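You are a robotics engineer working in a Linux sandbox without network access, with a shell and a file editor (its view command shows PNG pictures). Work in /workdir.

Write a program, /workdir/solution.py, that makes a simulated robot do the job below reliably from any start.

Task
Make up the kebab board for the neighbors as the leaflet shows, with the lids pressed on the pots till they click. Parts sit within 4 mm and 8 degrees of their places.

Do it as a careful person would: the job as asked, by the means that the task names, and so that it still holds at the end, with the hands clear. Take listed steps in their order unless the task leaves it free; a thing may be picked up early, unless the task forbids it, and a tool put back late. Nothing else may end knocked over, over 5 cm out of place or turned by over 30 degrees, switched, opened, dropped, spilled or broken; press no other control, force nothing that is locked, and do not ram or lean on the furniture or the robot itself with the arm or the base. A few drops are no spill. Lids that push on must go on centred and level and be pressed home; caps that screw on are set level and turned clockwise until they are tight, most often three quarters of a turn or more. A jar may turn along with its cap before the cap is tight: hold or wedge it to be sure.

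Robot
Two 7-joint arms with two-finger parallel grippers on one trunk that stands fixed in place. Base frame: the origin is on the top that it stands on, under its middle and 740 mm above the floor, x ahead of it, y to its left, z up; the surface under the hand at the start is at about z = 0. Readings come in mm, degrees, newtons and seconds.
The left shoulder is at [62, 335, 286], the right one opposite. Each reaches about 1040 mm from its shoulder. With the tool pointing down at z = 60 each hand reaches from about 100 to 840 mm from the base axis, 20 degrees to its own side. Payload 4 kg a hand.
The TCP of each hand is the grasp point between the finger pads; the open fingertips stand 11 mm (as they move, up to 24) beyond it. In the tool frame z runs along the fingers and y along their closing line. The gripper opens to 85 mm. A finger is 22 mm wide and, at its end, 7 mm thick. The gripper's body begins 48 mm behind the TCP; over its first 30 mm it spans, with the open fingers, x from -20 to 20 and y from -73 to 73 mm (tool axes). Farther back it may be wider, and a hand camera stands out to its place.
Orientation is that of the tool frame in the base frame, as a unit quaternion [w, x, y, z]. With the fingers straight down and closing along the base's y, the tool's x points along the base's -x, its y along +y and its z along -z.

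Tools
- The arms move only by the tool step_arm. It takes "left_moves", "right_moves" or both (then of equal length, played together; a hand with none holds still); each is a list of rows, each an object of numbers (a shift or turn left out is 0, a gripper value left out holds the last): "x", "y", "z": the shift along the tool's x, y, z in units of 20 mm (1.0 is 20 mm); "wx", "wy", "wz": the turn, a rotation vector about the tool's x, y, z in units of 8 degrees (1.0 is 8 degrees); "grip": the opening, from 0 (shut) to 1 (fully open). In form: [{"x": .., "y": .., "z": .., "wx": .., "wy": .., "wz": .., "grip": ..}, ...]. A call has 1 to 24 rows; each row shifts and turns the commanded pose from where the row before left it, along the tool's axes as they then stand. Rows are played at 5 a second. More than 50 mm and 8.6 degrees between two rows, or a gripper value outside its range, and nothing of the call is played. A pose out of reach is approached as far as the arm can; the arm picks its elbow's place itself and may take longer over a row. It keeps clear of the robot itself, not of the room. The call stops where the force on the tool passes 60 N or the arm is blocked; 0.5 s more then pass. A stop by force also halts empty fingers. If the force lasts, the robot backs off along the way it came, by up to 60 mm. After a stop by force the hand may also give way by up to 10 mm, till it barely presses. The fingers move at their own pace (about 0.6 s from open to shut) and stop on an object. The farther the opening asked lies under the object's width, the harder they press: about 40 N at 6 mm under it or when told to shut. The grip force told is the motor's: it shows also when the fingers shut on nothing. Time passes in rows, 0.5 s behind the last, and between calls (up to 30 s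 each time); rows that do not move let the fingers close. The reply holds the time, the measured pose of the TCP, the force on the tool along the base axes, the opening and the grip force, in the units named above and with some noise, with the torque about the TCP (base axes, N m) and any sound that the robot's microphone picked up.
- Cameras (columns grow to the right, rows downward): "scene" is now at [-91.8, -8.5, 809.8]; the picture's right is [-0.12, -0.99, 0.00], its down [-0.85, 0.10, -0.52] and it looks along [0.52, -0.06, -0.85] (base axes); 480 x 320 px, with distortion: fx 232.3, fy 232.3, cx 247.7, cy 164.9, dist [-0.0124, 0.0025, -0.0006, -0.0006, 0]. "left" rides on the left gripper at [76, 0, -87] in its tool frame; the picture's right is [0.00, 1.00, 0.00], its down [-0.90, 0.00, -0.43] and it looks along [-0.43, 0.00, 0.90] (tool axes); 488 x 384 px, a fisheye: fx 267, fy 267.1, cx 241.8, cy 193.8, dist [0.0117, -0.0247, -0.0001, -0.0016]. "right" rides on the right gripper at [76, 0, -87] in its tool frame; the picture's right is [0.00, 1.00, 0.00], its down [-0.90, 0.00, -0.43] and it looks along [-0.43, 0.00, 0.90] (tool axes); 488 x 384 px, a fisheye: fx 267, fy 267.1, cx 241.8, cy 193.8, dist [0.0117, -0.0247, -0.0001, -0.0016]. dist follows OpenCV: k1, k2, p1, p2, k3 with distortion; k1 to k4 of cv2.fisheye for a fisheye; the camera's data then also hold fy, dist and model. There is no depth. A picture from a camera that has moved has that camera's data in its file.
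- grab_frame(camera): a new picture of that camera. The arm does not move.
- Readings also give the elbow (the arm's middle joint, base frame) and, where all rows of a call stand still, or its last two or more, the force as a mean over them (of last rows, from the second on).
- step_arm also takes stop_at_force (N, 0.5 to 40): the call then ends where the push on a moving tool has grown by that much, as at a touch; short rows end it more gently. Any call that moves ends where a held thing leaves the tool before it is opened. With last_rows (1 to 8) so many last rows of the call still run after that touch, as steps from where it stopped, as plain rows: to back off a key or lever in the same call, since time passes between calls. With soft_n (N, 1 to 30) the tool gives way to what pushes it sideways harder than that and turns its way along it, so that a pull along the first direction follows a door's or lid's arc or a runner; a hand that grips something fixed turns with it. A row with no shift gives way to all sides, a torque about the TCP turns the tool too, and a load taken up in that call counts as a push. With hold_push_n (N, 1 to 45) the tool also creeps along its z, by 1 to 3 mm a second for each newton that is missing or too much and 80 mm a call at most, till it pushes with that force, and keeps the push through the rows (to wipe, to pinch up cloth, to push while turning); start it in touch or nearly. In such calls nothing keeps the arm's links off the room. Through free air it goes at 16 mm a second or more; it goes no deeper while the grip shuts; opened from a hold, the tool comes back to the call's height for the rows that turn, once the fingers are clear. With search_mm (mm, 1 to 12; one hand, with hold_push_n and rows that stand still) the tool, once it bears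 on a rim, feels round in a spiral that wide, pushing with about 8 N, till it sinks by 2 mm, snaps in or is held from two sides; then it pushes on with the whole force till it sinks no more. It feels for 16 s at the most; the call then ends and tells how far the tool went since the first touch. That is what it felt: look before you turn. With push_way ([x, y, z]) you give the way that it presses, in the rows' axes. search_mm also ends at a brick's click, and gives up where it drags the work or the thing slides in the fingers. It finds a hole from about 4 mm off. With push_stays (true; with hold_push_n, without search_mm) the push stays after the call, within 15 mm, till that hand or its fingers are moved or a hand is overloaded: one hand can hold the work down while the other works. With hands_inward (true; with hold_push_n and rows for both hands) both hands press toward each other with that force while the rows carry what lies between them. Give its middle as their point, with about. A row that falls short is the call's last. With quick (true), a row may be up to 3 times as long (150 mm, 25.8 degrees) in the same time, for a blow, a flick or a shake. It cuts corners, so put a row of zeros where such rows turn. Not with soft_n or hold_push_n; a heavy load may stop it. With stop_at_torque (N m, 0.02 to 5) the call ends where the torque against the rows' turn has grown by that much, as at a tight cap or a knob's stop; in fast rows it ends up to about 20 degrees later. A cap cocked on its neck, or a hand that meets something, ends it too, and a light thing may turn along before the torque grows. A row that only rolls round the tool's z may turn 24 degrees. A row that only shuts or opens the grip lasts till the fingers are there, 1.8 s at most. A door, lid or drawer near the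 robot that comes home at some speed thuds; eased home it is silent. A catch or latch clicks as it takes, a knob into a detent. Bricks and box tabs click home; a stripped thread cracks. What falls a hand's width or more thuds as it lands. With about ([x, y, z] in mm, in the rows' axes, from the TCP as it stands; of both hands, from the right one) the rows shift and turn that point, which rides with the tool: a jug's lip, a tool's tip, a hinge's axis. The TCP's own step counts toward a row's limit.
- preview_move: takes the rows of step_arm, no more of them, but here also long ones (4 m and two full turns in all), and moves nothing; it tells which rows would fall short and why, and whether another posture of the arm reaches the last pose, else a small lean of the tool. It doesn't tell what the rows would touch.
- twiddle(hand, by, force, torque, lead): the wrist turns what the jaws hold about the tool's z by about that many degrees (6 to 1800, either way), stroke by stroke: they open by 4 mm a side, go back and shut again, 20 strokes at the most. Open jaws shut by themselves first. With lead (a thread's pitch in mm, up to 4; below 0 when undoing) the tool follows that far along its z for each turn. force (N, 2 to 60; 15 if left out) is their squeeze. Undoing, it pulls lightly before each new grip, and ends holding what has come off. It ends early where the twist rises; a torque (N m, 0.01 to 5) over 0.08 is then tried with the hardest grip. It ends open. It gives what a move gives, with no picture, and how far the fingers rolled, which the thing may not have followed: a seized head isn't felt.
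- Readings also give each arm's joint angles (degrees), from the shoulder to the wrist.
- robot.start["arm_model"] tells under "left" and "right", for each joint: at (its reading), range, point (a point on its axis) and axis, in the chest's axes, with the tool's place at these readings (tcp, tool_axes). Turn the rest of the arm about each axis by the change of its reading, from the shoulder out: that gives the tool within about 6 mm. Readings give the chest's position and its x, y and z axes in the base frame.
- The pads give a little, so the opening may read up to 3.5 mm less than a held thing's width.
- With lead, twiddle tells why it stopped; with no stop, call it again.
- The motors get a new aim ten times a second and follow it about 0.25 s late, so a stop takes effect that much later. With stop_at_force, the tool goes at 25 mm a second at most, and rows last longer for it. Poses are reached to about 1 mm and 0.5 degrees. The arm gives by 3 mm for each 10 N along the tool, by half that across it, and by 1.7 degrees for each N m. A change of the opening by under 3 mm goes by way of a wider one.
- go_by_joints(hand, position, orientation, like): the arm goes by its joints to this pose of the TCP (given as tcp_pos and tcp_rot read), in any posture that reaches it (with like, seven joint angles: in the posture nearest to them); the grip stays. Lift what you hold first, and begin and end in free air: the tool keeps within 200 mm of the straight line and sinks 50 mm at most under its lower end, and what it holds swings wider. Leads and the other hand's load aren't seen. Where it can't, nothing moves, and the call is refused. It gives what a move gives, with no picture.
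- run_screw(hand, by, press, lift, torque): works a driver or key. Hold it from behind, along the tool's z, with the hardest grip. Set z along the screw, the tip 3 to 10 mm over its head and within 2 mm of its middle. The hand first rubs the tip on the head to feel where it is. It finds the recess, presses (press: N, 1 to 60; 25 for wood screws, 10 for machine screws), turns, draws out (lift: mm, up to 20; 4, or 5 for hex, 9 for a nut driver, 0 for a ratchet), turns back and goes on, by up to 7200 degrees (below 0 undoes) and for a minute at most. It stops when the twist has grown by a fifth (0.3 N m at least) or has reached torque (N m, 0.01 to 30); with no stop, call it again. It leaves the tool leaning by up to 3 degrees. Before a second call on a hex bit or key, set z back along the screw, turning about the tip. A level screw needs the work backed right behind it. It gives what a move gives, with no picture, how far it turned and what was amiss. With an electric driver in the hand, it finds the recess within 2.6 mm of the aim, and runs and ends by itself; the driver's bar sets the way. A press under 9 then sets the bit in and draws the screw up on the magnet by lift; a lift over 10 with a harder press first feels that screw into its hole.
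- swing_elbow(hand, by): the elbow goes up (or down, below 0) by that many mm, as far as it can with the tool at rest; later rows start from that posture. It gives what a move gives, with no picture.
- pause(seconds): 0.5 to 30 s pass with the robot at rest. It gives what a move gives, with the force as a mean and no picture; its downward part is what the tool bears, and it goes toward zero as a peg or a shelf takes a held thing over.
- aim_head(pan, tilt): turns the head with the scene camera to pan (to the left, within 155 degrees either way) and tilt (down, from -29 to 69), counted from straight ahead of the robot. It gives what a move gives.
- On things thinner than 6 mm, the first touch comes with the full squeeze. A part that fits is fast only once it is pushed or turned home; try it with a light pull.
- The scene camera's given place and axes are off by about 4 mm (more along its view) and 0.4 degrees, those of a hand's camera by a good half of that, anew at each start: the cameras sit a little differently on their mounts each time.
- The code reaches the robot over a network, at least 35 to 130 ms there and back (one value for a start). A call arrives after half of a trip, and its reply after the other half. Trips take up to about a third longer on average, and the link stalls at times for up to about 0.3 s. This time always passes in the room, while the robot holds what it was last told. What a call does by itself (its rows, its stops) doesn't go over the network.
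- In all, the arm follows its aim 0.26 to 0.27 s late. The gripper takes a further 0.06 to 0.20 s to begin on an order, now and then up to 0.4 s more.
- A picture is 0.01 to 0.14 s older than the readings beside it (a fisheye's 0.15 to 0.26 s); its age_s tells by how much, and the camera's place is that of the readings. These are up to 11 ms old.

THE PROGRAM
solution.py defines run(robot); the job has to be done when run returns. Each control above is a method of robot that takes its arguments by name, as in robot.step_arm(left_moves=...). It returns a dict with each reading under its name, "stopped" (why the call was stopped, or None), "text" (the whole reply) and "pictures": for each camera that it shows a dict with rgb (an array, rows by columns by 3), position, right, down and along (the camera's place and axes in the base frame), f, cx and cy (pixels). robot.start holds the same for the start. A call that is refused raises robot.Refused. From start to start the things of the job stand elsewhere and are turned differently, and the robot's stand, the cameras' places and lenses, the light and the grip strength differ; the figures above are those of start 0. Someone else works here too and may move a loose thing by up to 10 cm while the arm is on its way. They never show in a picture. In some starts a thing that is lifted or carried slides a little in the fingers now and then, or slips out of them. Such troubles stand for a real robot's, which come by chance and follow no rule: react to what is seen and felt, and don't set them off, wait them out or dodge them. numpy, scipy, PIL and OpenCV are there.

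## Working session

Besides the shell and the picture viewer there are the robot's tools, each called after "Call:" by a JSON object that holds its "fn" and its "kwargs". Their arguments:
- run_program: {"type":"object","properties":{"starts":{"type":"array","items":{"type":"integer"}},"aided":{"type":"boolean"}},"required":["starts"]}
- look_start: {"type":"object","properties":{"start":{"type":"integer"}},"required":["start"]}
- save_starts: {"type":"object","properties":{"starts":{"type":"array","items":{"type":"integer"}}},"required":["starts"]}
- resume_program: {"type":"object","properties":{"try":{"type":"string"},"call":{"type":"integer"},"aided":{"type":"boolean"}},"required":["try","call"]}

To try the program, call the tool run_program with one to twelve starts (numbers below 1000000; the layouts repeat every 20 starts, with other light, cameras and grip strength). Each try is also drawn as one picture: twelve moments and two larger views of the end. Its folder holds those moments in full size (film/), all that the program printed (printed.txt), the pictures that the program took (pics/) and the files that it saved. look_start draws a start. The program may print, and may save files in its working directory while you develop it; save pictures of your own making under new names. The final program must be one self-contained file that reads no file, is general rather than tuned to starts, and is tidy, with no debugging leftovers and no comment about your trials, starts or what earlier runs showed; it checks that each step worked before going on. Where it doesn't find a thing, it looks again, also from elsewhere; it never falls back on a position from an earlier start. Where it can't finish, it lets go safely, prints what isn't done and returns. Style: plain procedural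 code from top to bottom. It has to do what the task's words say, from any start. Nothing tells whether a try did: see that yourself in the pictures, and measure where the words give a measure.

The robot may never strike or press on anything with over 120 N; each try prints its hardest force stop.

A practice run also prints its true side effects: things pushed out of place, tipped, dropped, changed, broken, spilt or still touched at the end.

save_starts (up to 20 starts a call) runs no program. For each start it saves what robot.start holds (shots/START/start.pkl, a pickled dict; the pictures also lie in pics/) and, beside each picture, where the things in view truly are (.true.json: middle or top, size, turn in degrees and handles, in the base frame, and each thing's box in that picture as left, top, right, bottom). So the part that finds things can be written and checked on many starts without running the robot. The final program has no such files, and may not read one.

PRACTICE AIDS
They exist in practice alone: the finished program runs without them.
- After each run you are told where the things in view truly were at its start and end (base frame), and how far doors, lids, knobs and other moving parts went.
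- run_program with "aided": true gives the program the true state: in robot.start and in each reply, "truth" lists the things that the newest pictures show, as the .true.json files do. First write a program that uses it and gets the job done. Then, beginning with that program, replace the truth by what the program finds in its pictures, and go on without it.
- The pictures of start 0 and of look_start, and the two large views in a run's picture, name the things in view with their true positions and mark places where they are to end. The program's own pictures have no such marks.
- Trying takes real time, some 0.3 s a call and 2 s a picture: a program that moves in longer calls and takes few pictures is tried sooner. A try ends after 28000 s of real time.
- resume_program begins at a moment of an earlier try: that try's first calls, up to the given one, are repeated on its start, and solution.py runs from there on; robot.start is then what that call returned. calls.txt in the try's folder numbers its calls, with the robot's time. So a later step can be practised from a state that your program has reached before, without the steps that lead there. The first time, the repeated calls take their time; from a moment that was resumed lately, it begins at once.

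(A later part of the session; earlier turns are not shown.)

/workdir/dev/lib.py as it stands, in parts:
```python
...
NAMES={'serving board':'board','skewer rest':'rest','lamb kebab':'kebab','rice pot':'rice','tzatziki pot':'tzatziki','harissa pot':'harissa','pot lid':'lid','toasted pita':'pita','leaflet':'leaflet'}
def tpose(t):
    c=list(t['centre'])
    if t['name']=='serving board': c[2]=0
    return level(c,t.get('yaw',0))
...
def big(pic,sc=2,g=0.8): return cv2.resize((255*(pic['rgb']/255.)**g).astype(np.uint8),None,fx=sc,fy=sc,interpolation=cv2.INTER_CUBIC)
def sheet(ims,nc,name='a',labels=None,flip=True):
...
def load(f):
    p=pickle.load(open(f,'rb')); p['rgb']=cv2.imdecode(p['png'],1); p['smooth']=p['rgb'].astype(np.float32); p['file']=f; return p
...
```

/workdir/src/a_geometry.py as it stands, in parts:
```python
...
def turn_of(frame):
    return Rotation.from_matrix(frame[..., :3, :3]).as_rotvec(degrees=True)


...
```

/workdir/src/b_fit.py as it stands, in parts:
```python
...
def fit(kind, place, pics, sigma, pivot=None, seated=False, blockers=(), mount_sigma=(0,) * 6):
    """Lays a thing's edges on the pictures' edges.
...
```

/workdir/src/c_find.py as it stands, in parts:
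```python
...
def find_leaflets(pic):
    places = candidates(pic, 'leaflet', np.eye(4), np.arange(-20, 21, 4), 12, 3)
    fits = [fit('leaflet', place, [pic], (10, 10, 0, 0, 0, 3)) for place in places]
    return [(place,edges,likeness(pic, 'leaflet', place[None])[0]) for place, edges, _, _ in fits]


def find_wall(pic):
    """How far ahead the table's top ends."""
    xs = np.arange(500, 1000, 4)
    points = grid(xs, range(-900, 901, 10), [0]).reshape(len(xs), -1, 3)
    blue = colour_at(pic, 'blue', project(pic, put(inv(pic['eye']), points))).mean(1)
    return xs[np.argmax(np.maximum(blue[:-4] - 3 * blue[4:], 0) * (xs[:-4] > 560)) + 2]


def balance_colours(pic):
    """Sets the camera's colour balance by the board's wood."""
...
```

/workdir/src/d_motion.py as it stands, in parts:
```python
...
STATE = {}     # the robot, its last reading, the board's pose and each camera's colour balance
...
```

```bash
cd /workdir && cat > dev/s1.py <<'E'
exec(open('/workdir/dev/lib.py').read())
ims=[];lab=[]
for d in sorted(glob.glob('runs/00[789]*'),key=lambda d:int(d.split('start')[1])):
    p=load(d+'/p000.pkl'); ims.append(big(p,1)[40:290]); lab.append(d.split('start')[1])
sheet(ims,4,labels=lab)
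E
python3 dev/s1.py; cat dev/t7.py; cat runs/006_start0/printed.txt | head -120
```

```text
exec(open('dev/calib0.py').read())
for n in ['kebheld0','kebover0','kebin0','kebheld1','kebheld2','kebin3','potheld0','lidheld0','pitain2']:
    d=pickle.load(open(f'runs/006_start0/{n}.pkl','rb'))
    print(n,[(t['name'][:5],t['centre'],t['tilt']) for t in d['truth'] if n[:3] in t['name']])
AN=np.array([[0,1,0],[-0.9026,0,-0.4305],[-0.4305,0,0.9026]]).T
def blocks(gap):
    tip=np.interp(gap,[0,30,45,60,72,85],[23.9,23.6,21.9,19,15.6,10.9]); g=gap/2
    out=[]
    for s in (-1,1):
        for x,yz in ((11,[(g,tip),(g+7.5,tip),(g+15,tip-20),(g+15,tip-42),(g,tip-42)]),(19,[(g+1,tip-41),(g+13,tip-40),(g+30,tip-47),(66,tip-84),(66,-100),(7,-100),(7,-76)])):
            out.append(np.array([(a*x,s*y,z) for a in (-1,1) for y,z in yz]))
    out.append(np.array([(x,y,z) for x in (-36,36) for y in (-30,30) for z in (-70,-100)]))
    return out
ims=[]
for g in (85,60,30,8):
    d=pickle.load(open(f'runs/005_start0/leftgap{g}.pkl','rb')); 
    pic=fixed(dict(d['pic'],position=np.array([76,0,-87.]),right=AN[:,0],down=AN[:,1],along=AN[:,2]),np.array([0.92,-0.02,-0.6,-0.37,0.41,0.25]))
    im=cv2.resize((255*(pic['rgb']/255.)**0.6).astype(np.uint8),None,fx=2,fy=2)
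    for b in blocks(g):
        P=(b[:,None]+(b[None]-b[:,None])*np.linspace(0,1,4)[:,None,None,None]).reshape(-1,3)
        cv2.polylines(im,[cv2.convexHull((project(pic,P)*2+.5).astype(np.int32))],True,(0,255,0))
    ims.append(im[380:][::-1,::-1])
cv2.imwrite('out/a.png',np.vstack([np.hstack(ims[:2]),np.hstack(ims[2:])])[:,:,::-1])
right t 1.8 to [ 400. -480.  300.] err [-0.5 -1.6 -0.5] [ 0.34 -0.23  0.  ] [-77  44 -99  96  43  92 156] F [-1.3, 0.2, -0.4] gap 85.4 0.1
left t 7.2 to [509. 342.  54.] err [ 0.1 -0.4 -0.1] [-0.    0.16  0.19] [  0  38   2 105  -2  37  92] F [-0.2, -0.4, 0.6] gap 28.0 0.0
grip left 0 t 8.4 8.1 39.6 [0.4, 0.7, -0.5]
left t 9.8 to [509. 342.  84.] err [-0.6 -0.6  0.5] [-0.    0.16  0.27] [  0  35   2 104  -2  41  91] F [-0.7, 0.0, -0.3] gap 8.1 39.8
left t 11.0 to [509. 342. 150.] err [-0.4  0.1 -0.1] [-0.    0.16  0.27] [  0  29   2 100  -1  52  91] F [-0.6, 0.2, -0.9] gap 8.1 39.6
left t 21.8 to [407.86  75.55  40.  ] err [ 0.84  0.65 22.9 ] [-0.08  0.24 -0.09] [ 35  36  -1 108   0  36  53] F [0.5, 0.6, 1.6] gap 8.1 40.3 stopped in row 13 (left hand): the force on the tool changed by as much as was asked; the commanded pose now lies on the row's line, as far along as the tool got
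grip left 28 t 22.8 28.0 0.1 [0.3, -0.2, 0.4]
left t 24.8 to [407.86  75.55 170.  ] err [-1.66 -1.25 -0.8 ] [0. 0. 0.] [ 35  25  -2 102   1  53  52] F [0.3, 0.2, 0.6] gap 28.0 0.1
left t 32.2 to [549. 343.  54.] err [-1.6  0.3  0.9] [-0.08 -0.08  0.11] [ 0 42  2 97 -3 41 92] F [-0.1, 1.5, 0.2] gap 28.0 0.1
grip left 0 t 33.4 7.8 39.4 [-0.5, 0.3, -0.4]
left t 34.8 to [549. 343.  84.] err [-1.4 -0.3  1.6] [-0.08 -0.08  0.11] [ 0 38  2 96 -2 46 91] F [-0.5, -0.2, -0.6] gap 7.8 39.3
left t 35.8 to [549. 343. 150.] err [-1.3  0.   0.4] [-0.08 -0.08  0.11] [ 0 33  2 92 -2 55 91] F [0.1, -0.4, -0.3] gap 7.8 39.5
left t 46.3 to [257.87  74.04  40.  ] err [-0.37 -0.54 22.8 ] [-0.08 -0.24  0.07] [ 49  28  -4 128   6  24  31] F [-0.1, 0.9, -0.3] gap 7.8 39.5 stopped in row 12 (left hand): the force on the tool changed by as much as was asked; the commanded pose now lies on the row's line, as far along as the tool got
grip left 28 t 47.3 27.9 0.0 [-0.3, 0.3, 0.2]
left t 48.5 to [257.87  74.04 170.  ] err [-0.57 -0.24  0.2 ] [-0.16 -0.16  0.16] [ 46  13  -8 120   3  46  34] F [-1.1, -0.4, -0.1] gap 27.9 0.0
left t 55.8 to [334. 445.  29.] err [-0.8 -0.8  0.8] [ 0.1  -0.13  0.05] [-63  50 -60 133  73  44 147] F [0.1, -0.4, -0.3] gap 41.9 0.0
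grip left 0 t 57.0 29.3 39.9 [0.1, 0.7, 0.6]
left t 58.4 to [334. 445.  59.] err [-0.5 -0.6  0.9] [ 0.21 -0.15  0.05] [-67  46 -65 132  65  46 153] F [-0.2, 0.2, -0.8] gap 29.3 39.9
left t 59.6 to [334. 445. 150.] err [-0.9 -0.7  0.5] [ 0.21 -0.15  0.05] [-79  42 -86 125  50  62 164] F [0.8, -0.2, -1.6] gap 29.3 39.4
left t 69.2 to [333.63  -0.2   50.  ] err [ 0.07 -0.3  18.2 ] [ 0.34 -0.23 -0.12] [ 18  48 -52 107  49  51  85] F [-0.4, 0.0, 0.7] gap 29.3 39.9 stopped in row 9 (left hand): the force on the tool changed by as much as was asked; the commanded pose now lies on the row's line, as far along as the tool got
grip left 42 t 70.2 42.1 0.0 [0.7, 0.7, 0.3]
left t 71.5 to [333.63  -0.2  170.  ] err [-0.63  0.5  -0.4 ] [-0.11 -0.   -0.  ] [ 13  39 -60 101  38  64  94] F [-0.5, -1.0, 0.3] gap 41.7 0.0
left t 78.1 to [319. 395.  29.] err [-2.6 -0.1 -1.7] [-0.19  0.26  0.09] [-57  51 -63 138  77  45 130] F [-0.3, 0.4, -0.1] gap 41.7 0.1
grip left 0 t 79.8 29.3 39.5 [-0.8, 0.4, 0.8]
left t 81.2 to [319. 395.  59.] err [-2.2 -0.3 -0.9] [-0.08  0.24  0.09] [-61  47 -69 137  68  48 137] F [0.4, -0.8, -1.8] gap 29.3 39.7
left t 82.4 to [319. 395. 150.] err [-2.   0.2 -0.9] [-0.08  0.24  0.2 ] [-74  39 -88 130  47  59 154] F [-0.4, -1.5, -0.9] gap 29.3 39.9
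left t 91.5 to [333.12  49.8   50.  ] err [-0.22 -0.2  15.9 ] [-0.23  0.11 -0.01] [ 11  45 -52 114  50  46  86] F [-1.2, 0.7, 1.7] gap 29.3 39.9 stopped in row 10 (left hand): the force on the tool changed by as much as was asked; the commanded pose now lies on the row's line, as far along as the tool got
grip left 42 t 92.7 42.2 0.1 [1.0, 0.3, 0.3]
left t 94.0 to [333.12  49.8  170.  ] err [ 0.08  1.2  -0.2 ] [-0.11 -0.11  0.11] [  3  36 -64 108  37  60  97] F [0.1, 0.4, 0.2] gap 42.2 0.0
left t 100.1 to [304. 344.  29.] err [-1.2  0.3  0.4] [0.03 0.23 0.3 ] [-44  47 -59 142  79  39 114] F [0.2, 0.2, -0.1] gap 41.7 0.0
grip left 22 t 101.8 29.3 38.7 [-0.2, -0.4, 0.7]
left t 103.2 to [304. 344.  59.] err [-1.6  0.8  0.6] [0.01 0.11 0.3 ] [-49  42 -65 141  68  41 124] F [0.0, 0.2, 0.5] gap 29.3 38.5
left t 104.6 to [304. 344. 150.] err [-1.   0.3 -0.4] [0.03 0.23 0.18] [-66  34 -88 133  44  55 144] F [0.8, 0.2, -0.5] gap 29.3 38.4
left t 113.1 to [332.62  99.79  50.  ] err [-0.52 -0.19 17.6 ] [-0.12  0.11  0.45] [  4  42 -53 121  51  43  89] F [-0.6, 1.9, 0.3] gap 29.3 39.1 stopped in row 9 (left hand): the force on the tool changed by as much as was asked; the commanded pose now lies on the row's line, as far along as the tool got
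grip left 42 t 114.3 42.1 0.0 [-0.2, -0.6, 1.0]
left t 115.7 to [332.62  99.79 170.  ] err [ 0.58  0.61 -0.2 ] [-0.11 -0.12 -0.11] [ -6  32 -66 114  36  58 102] F [-0.3, -0.2, -0.3] gap 42.1 0.0
left t 121.2 to [290. 293.  29.] err [1.2 0.5 0.9] [ 0.11 -0.01 -0.25] [-28  42 -52 144  80  32 101] F [0.2, -0.4, -1.1] gap 42.1 0.2
grip left 24 t 122.8 29.2 23.1 [-0.9, 0.2, -0.4]
left t 124.2 to [290. 293.  59.] err [1.3 0.8 0.6] [ 0.23 -0.03 -0.25] [-34  37 -59 143  66  35 113] F [0.9, -0.1, -0.9] gap 29.2 23.3
left t 125.4 to [290. 293. 150.] err [0.8 0.8 0.9] [ 0.11 -0.01 -0.25] [-56  29 -87 135  39  51 137] F [-0.6, 0.6, -0.9] gap 29.2 23.4
left t 133.5 to [332.11 149.79  50.  ] err [ 0.39 -0.29 18.5 ] [ 0.46 -0.11 -0.12] [ -3  39 -52 126  51  40  94] F [-0.5, 0.4, 0.0] gap 29.2 23.0 stopped in row 9 (left hand): the force on the tool changed by as much as was asked; the commanded pose now lies on the row's line, as far along as the tool got
grip left 42 t 134.7 41.9 0.0 [-0.1, 0.2, 0.2]
left t 135.9 to [332.11 149.79 170.  ] err [-0.41  0.61  0.2 ] [-0.23 -0.12 -0.12] [-16  29 -68 118  33  55 110] F [-0.5, -0.1, 0.4] gap 41.9 0.0
left t 139.3 to [400. 400. 300.] err [ 1.7  1.4 -2. ] [-0.57  0.11 -0.11] [-71  31 -90 100  32  82 155] F [-0.8, -0.7, 0.1] gap 41.9 0.1
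right t 143.8 to [ 309. -379.   42.] err [-0.3 -1.2  0. ] [0.11 0.   0.  ] [-57  52 -70 140  76  49 110] F [-0.4, 0.4, 0.4] gap 70.0 0.1
grip right 0 t 145.5 52.2 39.8 [-0.6, -0.2, -0.5]
right t 146.9 to [ 309. -379.   72.] err [-0.6 -1.1 -0.1] [0. 0. 0.] [-61  48 -76 138  67  51 117] F [-0.2, 0.9, -2.2] gap 52.2 39.8
right t 147.9 to [ 309. -379.  150.] err [-0.2 -1.6  0.4] [0.11 0.   0.  ] [-73  41 -92 132  49  61 131] F [-0.6, 0.1, -1.8] gap 52.2 40.6
right t 156.8 to [262.41 -77.93  45.  ] err [-0.91 -1.27 16.2 ] [ 0.11  0.   -0.12] [ 11  43 -58 127  58  43  71] F [0.1, -0.4, 1.7] gap 52.2 39.7 stopped in row 10 (right hand): the force on the tool changed by as much as was asked; the commanded pose now lies on the row's line, as far along as the tool got
grip right 66 t 158.0 66.2 0.0 [0.5, -0.9, -0.1]
right t 159.2 to [262.41 -77.93 170.  ] err [ 0.49 -0.57  0.  ] [ 0.12 -0.11 -0.  ] [ -2  33 -75 119  38  58  87] F [0.5, 0.5, 0.0] gap 66.2 0.1
right t 166.1 to [ 320. -265.   42.] err [0.2 0.  0.7] [-0.16  0.16 -0.  ] [ -9  32 -31 138  50  21  25] F [0.1, -0.4, -0.5] gap 70.1 0.0
grip right 0 t 167.8 52.0 40.2 [-0.7, -0.7, -0.1]
right t 169.3 to [ 320. -265.   72.] err [0.8 0.1 1.1] [-0.24  0.08 -0.  ] [-17  28 -40 136  41  28  33] F [0.3, 0.0, -0.7] gap 52.0 39.9
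right t 170.3 to [ 320. -265.  150.] err [0.7 0.6 0.6] [-0.16  0.16 -0.  ] [-34  18 -58 129  22  43  51] F [-0.5, -0.6, -1.3] gap 52.0 39.7
right t 179.9 to [334.41 -77.2   45.  ] err [ 0.49  0.1  16.8 ] [-0.34 -0.23 -0.01] [  4  48 -59 118  57  50  83] F [-0.2, 0.0, 0.3] gap 52.0 39.7 stopped in row 10 (right hand): the force on the tool changed by as much as was asked; the commanded pose now lies on the row's line, as far along as the tool got
grip right 66 t 180.9 67.0 0.1 [0.2, 0.7, 0.3]
right t 182.1 to [334.41 -77.2  170.  ] err [ 1.09 -0.2   0.5 ] [0.46 0.12 0.  ] [ -4  38 -72 110  42  63  96] F [-0.8, -0.1, 0.0] gap 67.0 0.0
right t 188.9 to [ 230. -535.   42.] err [ 0.2  0.9 -1.6] [0.11 0.2  0.1 ] [-94  50 -66 138  74  47  92] F [-0.6, -0.1, 0.6] gap 70.7 0.0
grip right 0 t 190.6 52.5 39.8 [-0.2, 0.3, 0.0]
right t 192.0 to [ 230. -535.   72.] err [ 1.1  0.2 -0.7] [0.11 0.2  0.1 ] [-98  46 -72 136  65  49  99] F [0.5, 0.3, -1.5] gap 52.5 39.6
right t 193.0 to [ 230. -535.  150.] err [ 1.6 -0.9  0.4] [ 0.11  0.2  -0.  ] [-110   40  -88  129   48   60  113] F [-0.2, -1.2, -1.4] gap 52.5 39.3
right t 203.1 to [406.4  -76.47  45.  ] err [-0.3  -0.03 14.5 ] [0.23 0.12 0.11] [ -1  55 -63 107  59  58  92] F [-0.2, 0.1, 0.3] gap 52.5 39.8 stopped in row 11 (right hand): the force on the tool changed by as much as was asked; the commanded pose now lies on the row's line, as far along as the tool got
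grip right 66 t 204.1 65.9 0.1 [0.6, 0.1, -0.7]
right t 205.3 to [406.4  -76.47 170.  ] err [0.1  0.77 0.8 ] [ 0.12 -0.11 -0.11] [ -6  46 -72 100  47  70 102] F [1.3, -1.4, 0.0] gap 65.9 0.0
right t 212.0 to [ 604. -454.   22.] err [ 0.3  0.4 -0.5] [-0.11  0.23  0.34] [-42  71 -65  80  65  71 151] F [0.5, 0.0, 0.2] gap 75.0 0.0
grip right 0 t 213.5 58.8 39.4 [1.0, 0.1, 0.2]
right t 214.9 to [ 604. -454.   52.] err [-0.3  0.6  0.1] [-0.11  0.23 -0.23] [-42  68 -66  80  63  73 152] F [-0.2, 0.2, 0.6] gap 58.8 39.7
right t 216.3 to [ 604. -454.  150.] err [0.9 0.9 0.6] [-0.11  0.23 -0.23] [-42  61 -71  74  56  82 156] F [0.4, 0.4, 0.7] gap 58.8 39.5
right t 227.0 to [262.41 -77.93  55.  ] err [ 0.39  0.63 20.2 ] [ 0.34  0.23 -0.01] [  8  43 -62 126  56  46  72] F [-0.3, -0.2, 0.2] gap 58.8 40.2 heard: snap stopped in row 10 (right hand): the force on the tool changed by as much as was asked; the commanded pose now lies on the row's line, as far along as the tool got
right t 227.8 to [262.8 -77.3  73.7] err [0.  0.  1.5] [0. 0. 0.] [  8  43 -62 126  56  46  72] F [-0.9, -0.9, 3.9] gap 58.8 39.5
right t 228.6 to [262.8 -77.3  72.2] err [0.  0.  2.9] [ 0.   -0.11  0.11] [  8  43 -62 126  56  46  72] F [-1.1, -1.5, 8.4] gap 58.8 39.5
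right t 229.4 to [262.8 -77.3  70.7] err [0.  0.  4.4] [ 0.   -0.11  0.11] [  8  43 -62 126  56  46  72] F [-0.7, -1.8, 11.2] gap 58.8 39.9
right t 230.2 to [262.8 -77.3  69.2] err [0.1 0.  5.8] [ 0.12 -0.23  0.11] [  8  43 -62 126  57  46  72] F [-1.6, -4.2, 17.6] gap 58.8 39.9
right t 231.0 to [262.8 -77.3  67.7] err [0.1 0.  7.1] [ 0.   -0.23  0.11] [  8  43 -62 126  57  46  72] F [-2.6, -3.8, 20.3] gap 58.4 39.6
right t 231.8 to [262.8 -77.3  66.2] err [0.2 0.1 8.5] [ 0.   -0.23  0.11] [  9  43 -62 126  57  46  72] F [-3.2, -5.2, 21.3] gap 58.4 39.2
right t 232.6 to [262.8 -77.3  64.7] err [0.4 0.3 9.1] [-0.23 -0.35  0.23] [  9  43 -62 126  57  46  72] F [-2.7, -4.6, 25.5] gap 58.4 39.7
right t 233.4 to [262.8 -77.3  63.2] err [0.5 0.5 9.4] [-0.23 -0.35  0.23] [  9  43 -62 126  57  46  72] F [-2.3, -3.8, 26.4] gap 58.4 39.4
right t 234.2 to [262.8 -77.3  61.7] err [0.7 0.4 8.5] [-0.23 -0.35  0.23] [  9  44 -61 126  57  46  71] F [-0.6, -3.5, 23.9] gap 58.4 38.1
right t 235.0 to [262.8 -77.3  60.2] err [ 0.7  0.5 10. ] [-0.23 -0.46  0.11] [  9  43 -61 126  58  46  71] F [-0.1, -2.3, 27.9] gap 58.4 38.0
right t 235.8 to [262.8 -77.3  70.2] err [-0.2 -0.5  0.2] [-0.11 -0.23 -0.  ] [  9  43 -61 127  57  46  71] F [0.1, 0.0, 0.2] gap 58.4 37.9
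grip right 72 t 236.8 71.9 0.0 [0.1, 0.0, 0.2]
right t 238.0 to [262.41 -77.93 170.  ] err [-0.51  0.93  0.8 ] [ 0.   -0.23  0.11] [ -2  34 -77 119  40  59  85] F [-0.2, 0.2, 0.4] gap 71.9 0.1
right t 245.0 to [ 629. -356.   22.] err [-0.1 -0.4  3.2] [-0.23 -0.23 -0.23] [-31  70 -63  78  63  70 142] F [0.5, 0.0, 0.0] gap 74.5 0.0
grip right 0 t 246.4 0.1 28.6 [-0.2, 0.6, 0.4]
right t 247.8 to [ 629. -356.   52.] err [-0.7  0.1  3.3] [-0.34 -0.23 -0.23] [-31  67 -64  77  61  72 143] F [0.0, -0.5, 1.3] gap 0.1 28.2
right t 249.2 to [ 629. -356.  150.] err [-0.3  0.7  4.6] [-0.23 -0.34 -0.23] [-31  60 -70  71  56  82 147] F [0.6, 0.4, 0.3] gap 0.1 27.7
right t 259.9 to [334.41 -77.2   55.  ] err [ 0.49  0.8  29.8 ] [-0.34 -0.23  0.11] [  2  47 -64 116  55  54  85] F [-0.6, 0.1, 0.6] gap 0.1 28.7 stopped in row 7 (right hand): the force on the tool changed by as much as was asked; the commanded pose now lies on the row's line, as far along as the tool got
grip right 72 t 262.1 72.1 0.1 [0.5, 0.1, -0.7]
right t 262.8 to [334.41 -77.2  120.  ] err [-1.01 -1.1   0.2 ] [ 0.   -0.11  0.  ] [ -1  44 -68 115  50  58  88] F [0.4, 0.1, -0.4] gap 72.1 0.0
grip right 44 t 265.3 43.6 0.2 [-1.1, 0.2, 0.2]
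right t 268.7 to [334.41 -77.2   55.  ] err [-0.01 -0.8  27.8 ] [0.11 0.   0.11] [  2  47 -63 117  55  53  85] F [-0.9, -0.7, 0.3] gap 43.6 0.1 stopped in row 14 (right hand): the force on the tool changed by as much as was asked; the commanded pose now lies on the row's line, as far along as the tool got
right t 269.6 to [334.4 -78.   81.3] err [0.1 0.3 1.4] [0. 0. 0.] [  2  47 -63 117  55  53  85] F [-1.1, -0.6, 4.3] gap 44.0 0.1
right t 270.4 to [334.4 -78.   79.8] err [0.  0.2 2.8] [0.11 0.   0.  ] [  2  47 -63 117  55  53  85] F [-1.4, -0.4, 7.1] gap 44.0 0.5
right t 271.2 to [334.4 -78.   78.3] err [0.  0.2 4.2] [0.11 0.   0.  ] [  2  47 -63 117  55  53  85] F [-1.9, 0.0, 8.6] gap 44.4 1.5
right t 272.1 to [334.4 -78.   76.8] err [0.  0.4 5.6] [0.11 0.   0.  ] [  2  47 -63 117  55  53  85] F [-1.8, -1.0, 14.6] gap 44.7 3.7
right t 272.9 to [334.4 -78.   75.3] err [0.  0.3 7.1] [ 0.   -0.11  0.  ] [  2  47 -63 117  55  53  84] F [-1.5, -1.4, 17.9] gap 45.2 4.2
right t 273.7 to [334.4 -78.   73.8] err [0.  0.4 8.5] [ 0.   -0.11  0.  ] [  2  47 -63 117  55  53  84] F [-3.1, -2.0, 19.5] gap 45.2 5.8
right t 274.5 to [334.4 -78.   72.3] err [0.  0.6 9.8] [-0.11 -0.12 -0.  ] [  2  47 -63 117  55  53  84] F [-3.1, -2.9, 24.7] gap 46.1 6.8
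right t 275.8 to [334.4 -78.   70.8] err [-0.1  0.6 11.4] [-0.11 -0.46 -0.11] [  2  47 -63 117  55  53  84] F [-2.8, -3.3, 27.5] gap 45.4 8.7
right t 276.7 to [334.4 -78.   69.3] err [ 0.   0.8 12.8] [-0.11 -0.23 -0.11] [  2  47 -63 117  55  53  84] F [-4.0, -4.0, 31.7] gap 46.0 10.3
right t 277.5 to [334.4 -78.   67.8] err [ 0.   1.3 14.4] [-0.23 -0.23 -0.11] [  2  47 -63 117  55  53  84] F [-3.4, -5.2, 34.5] gap 46.0 11.2
right t 278.3 to [334.4 -78.   77.8] err [0.  0.8 4.7] [ 0.12 -0.11 -0.11] [  2  47 -63 117  55  53  85] F [-1.5, -0.9, 14.1] gap 44.0 3.4
right t 279.3 to [334.41 -77.2  170.  ] err [  0.79   0.5  -68.7 ] [ 0.23 -0.11 -0.23] [  1  45 -65 116  52  55  87] F [-0.3, 1.1, 1.5] gap 46.2 1.5 stopped in row 3 (right hand): the held thing left the tool; the commanded pose is now the measured one
right t 286.4 to [ 443. -337.   80.] err [-0.1 -0.7  0.3] [0.08 0.08 0.03] [-32  38 -44 115  39  42  50] F [0.9, -0.8, -0.5] gap 30.2 0.0
grip right 0 t 287.6 9.2 40.3 [0.7, -1.0, -0.3]
right t 289.0 to [ 443. -337.  110.] err [-0.2 -0.4  0.6] [0.08 0.08 0.03] [-34  35 -47 114  35  46  53] F [-0.7, -0.2, -0.4] gap 9.2 39.3
right t 290.0 to [ 443. -337.  190.] err [-0.8 -0.7  0.2] [0.08 0.08 0.03] [-40  28 -54 107  26  58  61] F [0.7, -0.7, -0.8] gap 9.2 39.8
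right t 301.2 to [ 407.34 -168.66   60.  ] err [-0.84 -0.54 20.4 ] [-0.24 -0.24  0.07] [ -4  38 -42 116  39  42  28] F [0.1, 0.1, 0.5] gap 9.2 39.2 stopped in row 24 (right hand): the force on the tool changed by as much as was asked; the commanded pose now lies on the row's line, as far along as the tool got
grip right 30 t 302.4 30.2 0.0 [1.1, 0.4, 0.1]
right t 303.7 to [ 407.34 -168.66  190.  ] err [ 0.56 -0.44  0.4 ] [ 0.08 -0.08  0.  ] [-13  27 -53 107  26  58  40] F [0.0, -0.2, -0.6] gap 30.2 0.0
right t 311.0 to [ 436. -437.   80.] err [ 0.8 -0.2 -0.4] [0.17 0.32 0.19] [-45  39 -43 114  38  43  66] F [-0.1, -0.3, -0.2] gap 30.2 0.2
grip right 0 t 312.2 9.2 39.8 [-0.2, -0.8, 0.3]
right t 313.6 to [ 436. -437.  110.] err [ 0.4 -0.2 -0.9] [0.17 0.32 0.19] [-48  36 -46 112  35  47  69] F [0.3, 0.6, 0.0] gap 9.2 39.9
right t 314.6 to [ 436. -437.  190.] err [ 1.5 -0.7 -1.9] [0.17 0.32 0.19] [-53  29 -52 105  26  59  76] F [0.0, 1.1, 0.2] gap 9.2 39.7
right t 326.4 to [ 335.34 -169.39   60.  ] err [ 0.66 -0.51 19.7 ] [-0.    0.32  0.07] [ -1  32 -41 127  38  34  22] F [0.3, 0.6, -0.9] gap 9.2 39.9 stopped in row 24 (right hand): the force on the tool changed by as much as was asked; the commanded pose now lies on the row's line, as far along as the tool got
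grip right 30 t 327.6 30.1 0.1 [-0.2, -0.3, -0.2]
right t 328.8 to [ 335.34 -169.39  190.  ] err [-0.14 -1.21  0.5 ] [ 0.16 -0.32 -0.08] [-16  19 -57 118  19  53  39] F [0.7, -0.4, 0.2] gap 30.1 0.2
right t 336.8 to [ 429. -537.   80.] err [-0.9 -0.5 -1. ] [-0.01 -0.16  0.11] [-56  40 -40 108  36  45  82] F [0.4, 0.2, -0.1] gap 30.1 0.1
grip right 0 t 338.2 9.2 39.6 [0.3, -0.2, 0.0]
```

View /workdir/out/a.png

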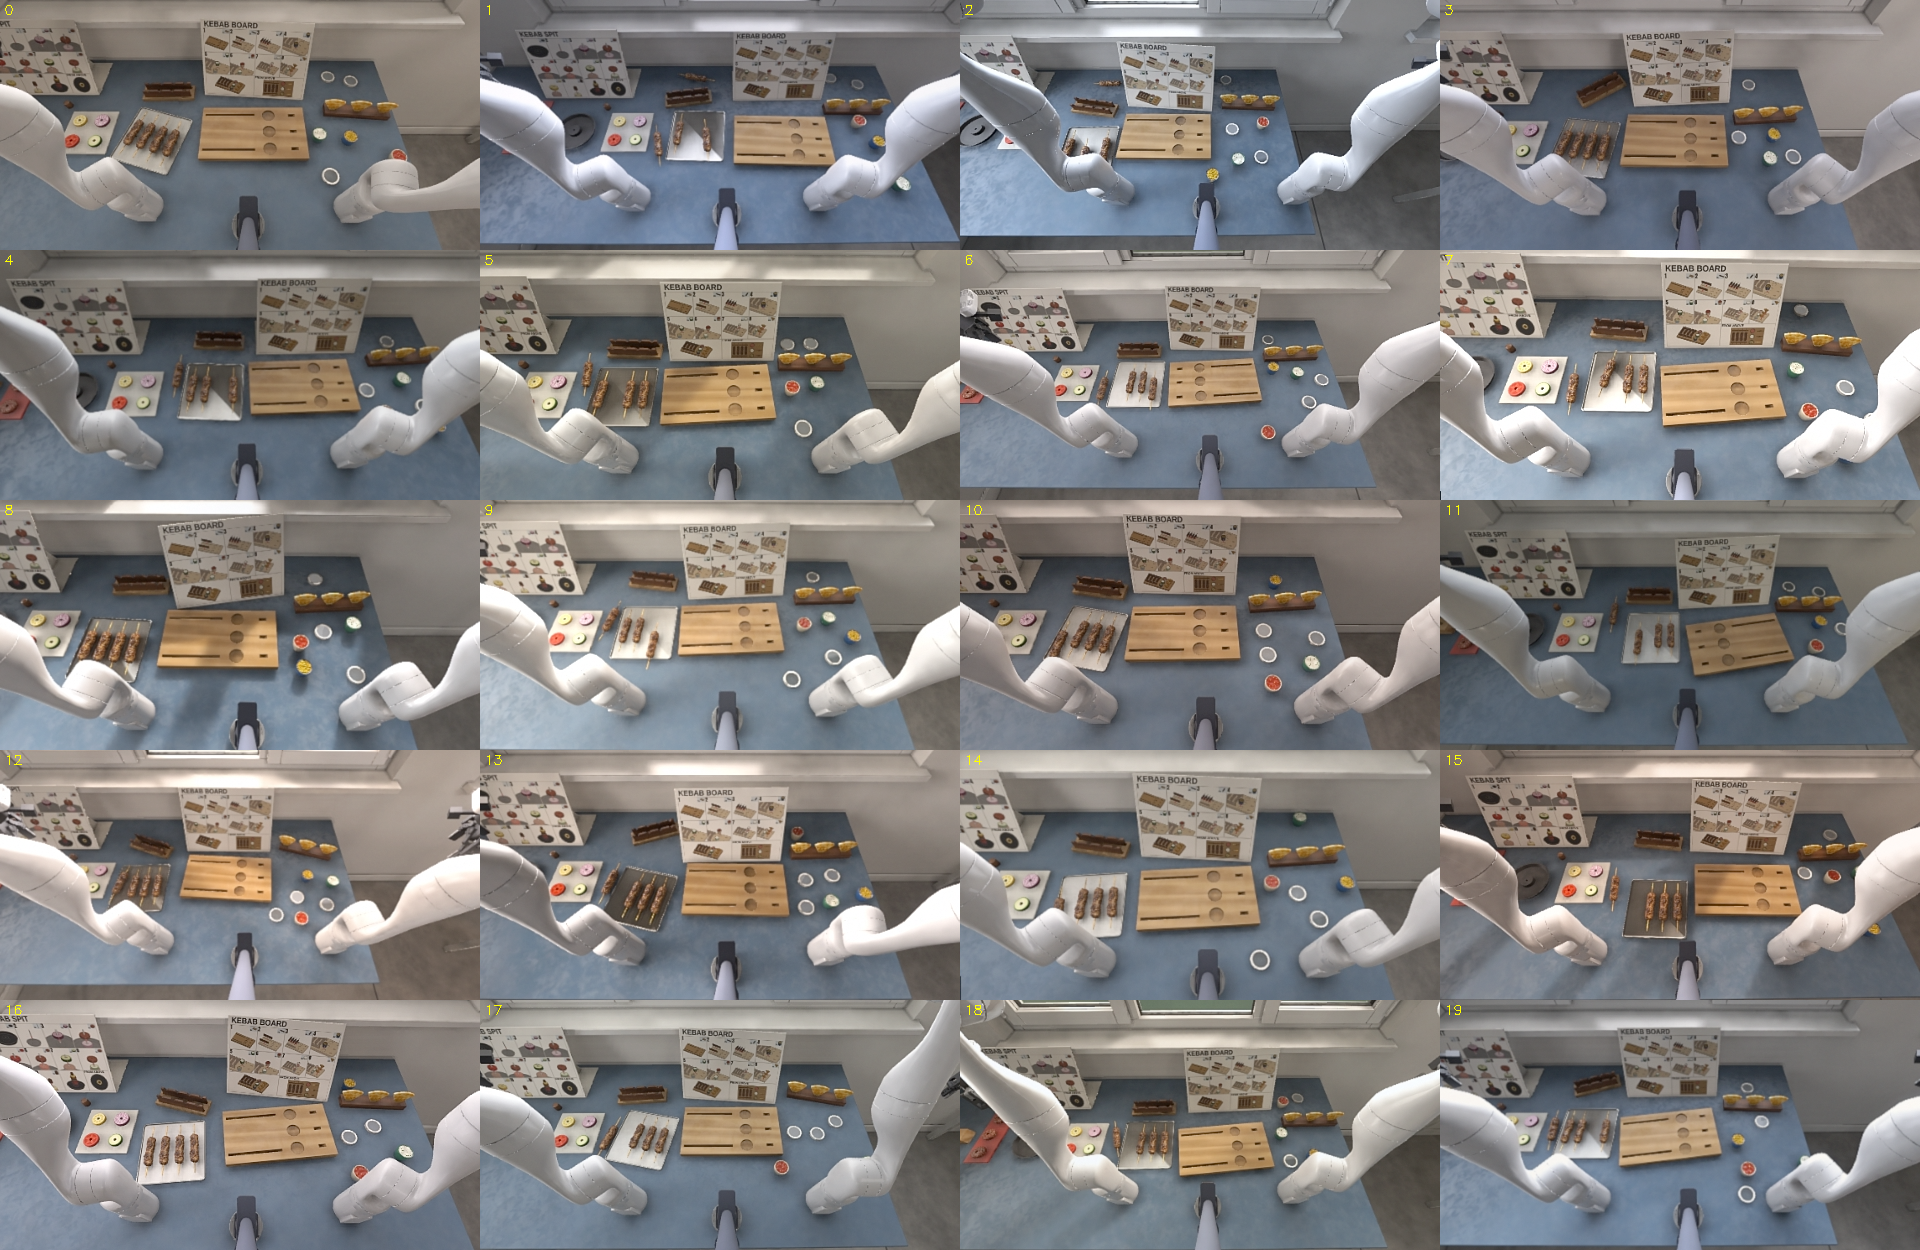

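```bash
cd /workdir && cat > dev/s2.py <<'E'
exec(open('/workdir/dev/lib.py').read())
L={}
for d in sorted(glob.glob('runs/00[789]*'),key=lambda d:int(d.split('start')[1])):
    ps=[load(f) for f in sorted(glob.glob(d+'/p*.pkl'))]; STATE.clear(); STATE.update(balance={},wall=800)
    TT=list({(t['name'],tuple(t['centre'])):t for p in ps for t in p['truth'] if t['name'] in NAMES}.values())
    B=STATE['board']=tpose([t for t in TT if 'board' in t['name']][0])
    balance_colours(ps[0])
    m=fit('board',B,[ps[0]],(0,)*6,mount_sigma=(4,4,6,.5,.5,.4))[3]; ps[0]['eye']=ps[0]['eye']@m; STATE['wall']=find_wall(ps[0])
    lf=[L_ for L_,a,b in find_leaflets(ps[0]) if a>.65 and b>.4]
    s=int(d.split('start')[1]); L[s]=dict(board=B,wall=STATE['wall'],leaflets=lf,things=[(NAMES[t['name']],tpose(t)) for t in TT if NAMES[t['name']] not in('board','leaflet')])
    print(s,STATE['wall'],len(L[s]['things']),len(lf),'far:',[(k,P[:2,3].tolist(),round(turn_of(P)[2])) for k,P in L[s]['things'] if P[0,3]>STATE['wall']-115])
pickle.dump(L,open('out/layouts.pkl','wb'))
print(ps[0]['truth'][:4])
E
python3 dev/s2.py; python3 - <<'E'
import pickle
for n in ('kebheld0','lidlaid1','pitain0'):
    d=pickle.load(open(f'/workdir/runs/006_start0/{n}.pkl','rb')); print([t for t in d['truth'] if n[:3] in t['name']][:2])
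E
```

```text
0 728 15 1 far: [('lid', [629.0, -356.0], -111)]
1 728 15 2 far: [('kebab', [644.0, 157.0], -104), ('lid', [644.0, -526.0], 46)]
2 732 15 1 far: [('kebab', [621.0, 511.0], -88), ('lid', [650.0, -107.0], -6)]
3 680 15 1 far: [('lid', [580.0, -287.0], -90)]
4 676 15 1 far: []
5 688 15 1 far: []
6 724 15 1 far: []
7 728 15 1 far: [('lid', [683.0, -493.0], -71)]
8 736 15 1 far: []
9 724 15 1 far: [('lid', [627.0, -400.0], 131)]
10 724 15 1 far: []
11 724 15 1 far: []
12 740 15 1 far: []
13 736 15 1 far: []
14 676 15 1 far: [('tzatziki', [625.0, -380.0], 101)]
15 740 15 2 far: []
16 728 15 1 far: []
17 724 15 1 far: []
18 684 15 1 far: []
19 724 15 1 far: [('rest', [610.0, 446.0], -71)]
[{'name': 'serving board', 'centre': [313.0, 80.0, 14.0], 'size': [400.0, 220.0, 28.0], 'yaw': -83.0, 'tilt': 0, 'foot_top_z': [0.0, 28.0]}, {'name': 'skewer rest', 'centre': [572.0, 433.0, 31.0], 'size': [192.0, 8.0, 46.0], 'yaw': -71.0, 'tilt': 0, 'foot_top_z': [8.0, 54.0]}, {'name': 'skewer rest', 'centre': [610.0, 446.0, 31.0], 'size': [192.0, 8.0, 46.0], 'yaw': -71.0, 'tilt': 0, 'foot_top_z': [8.0, 54.0]}, {'name': 'lamb kebab', 'centre': [335.0, 512.0, 17.0], 'size': [200.0, 30.0, 27.0], 'yaw': -2.0, 'tilt': 0, 'foot_top_z': [4.0, 31.0]}]
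[{'name': 'lamb kebab', 'centre': [333.0, 444.0, 138.0], 'size': [200.0, 30.0, 27.0], 'yaw': -18.0, 'tilt': 1, 'foot_top_z': [124.0, 152.0]}, {'name': 'lamb kebab', 'centre': [319.0, 395.0, 17.0], 'size': [200.0, 30.0, 27.0], 'yaw': -17.0, 'tilt': 0, 'foot_top_z': [4.0, 31.0]}]
[{'name': 'pot lid', 'centre': [262.0, -77.0, 59.0], 'size': [59.0, 58.0, 10.0], 'yaw': 133.0, 'tilt': 0, 'foot_top_z': [54.0, 64.0]}, {'name': 'pot lid', 'centre': [697.0, -316.0, 5.0], 'size': [59.0, 58.0, 10.0], 'yaw': -114.0, 'tilt': 0, 'foot_top_z': [0.0, 10.0]}]
[{'name': 'toasted pita', 'centre': [407.0, -169.0, 47.0], 'size': [76.0, 9.0, 75.0], 'yaw': -89.0, 'tilt': 0, 'foot_top_z': [9.0, 85.0]}, {'name': 'toasted pita', 'centre': [436.0, -437.0, 47.0], 'size': [76.0, 9.0, 75.0], 'yaw': -94.0, 'tilt': 0, 'foot_top_z': [10.0, 85.0]}]
```

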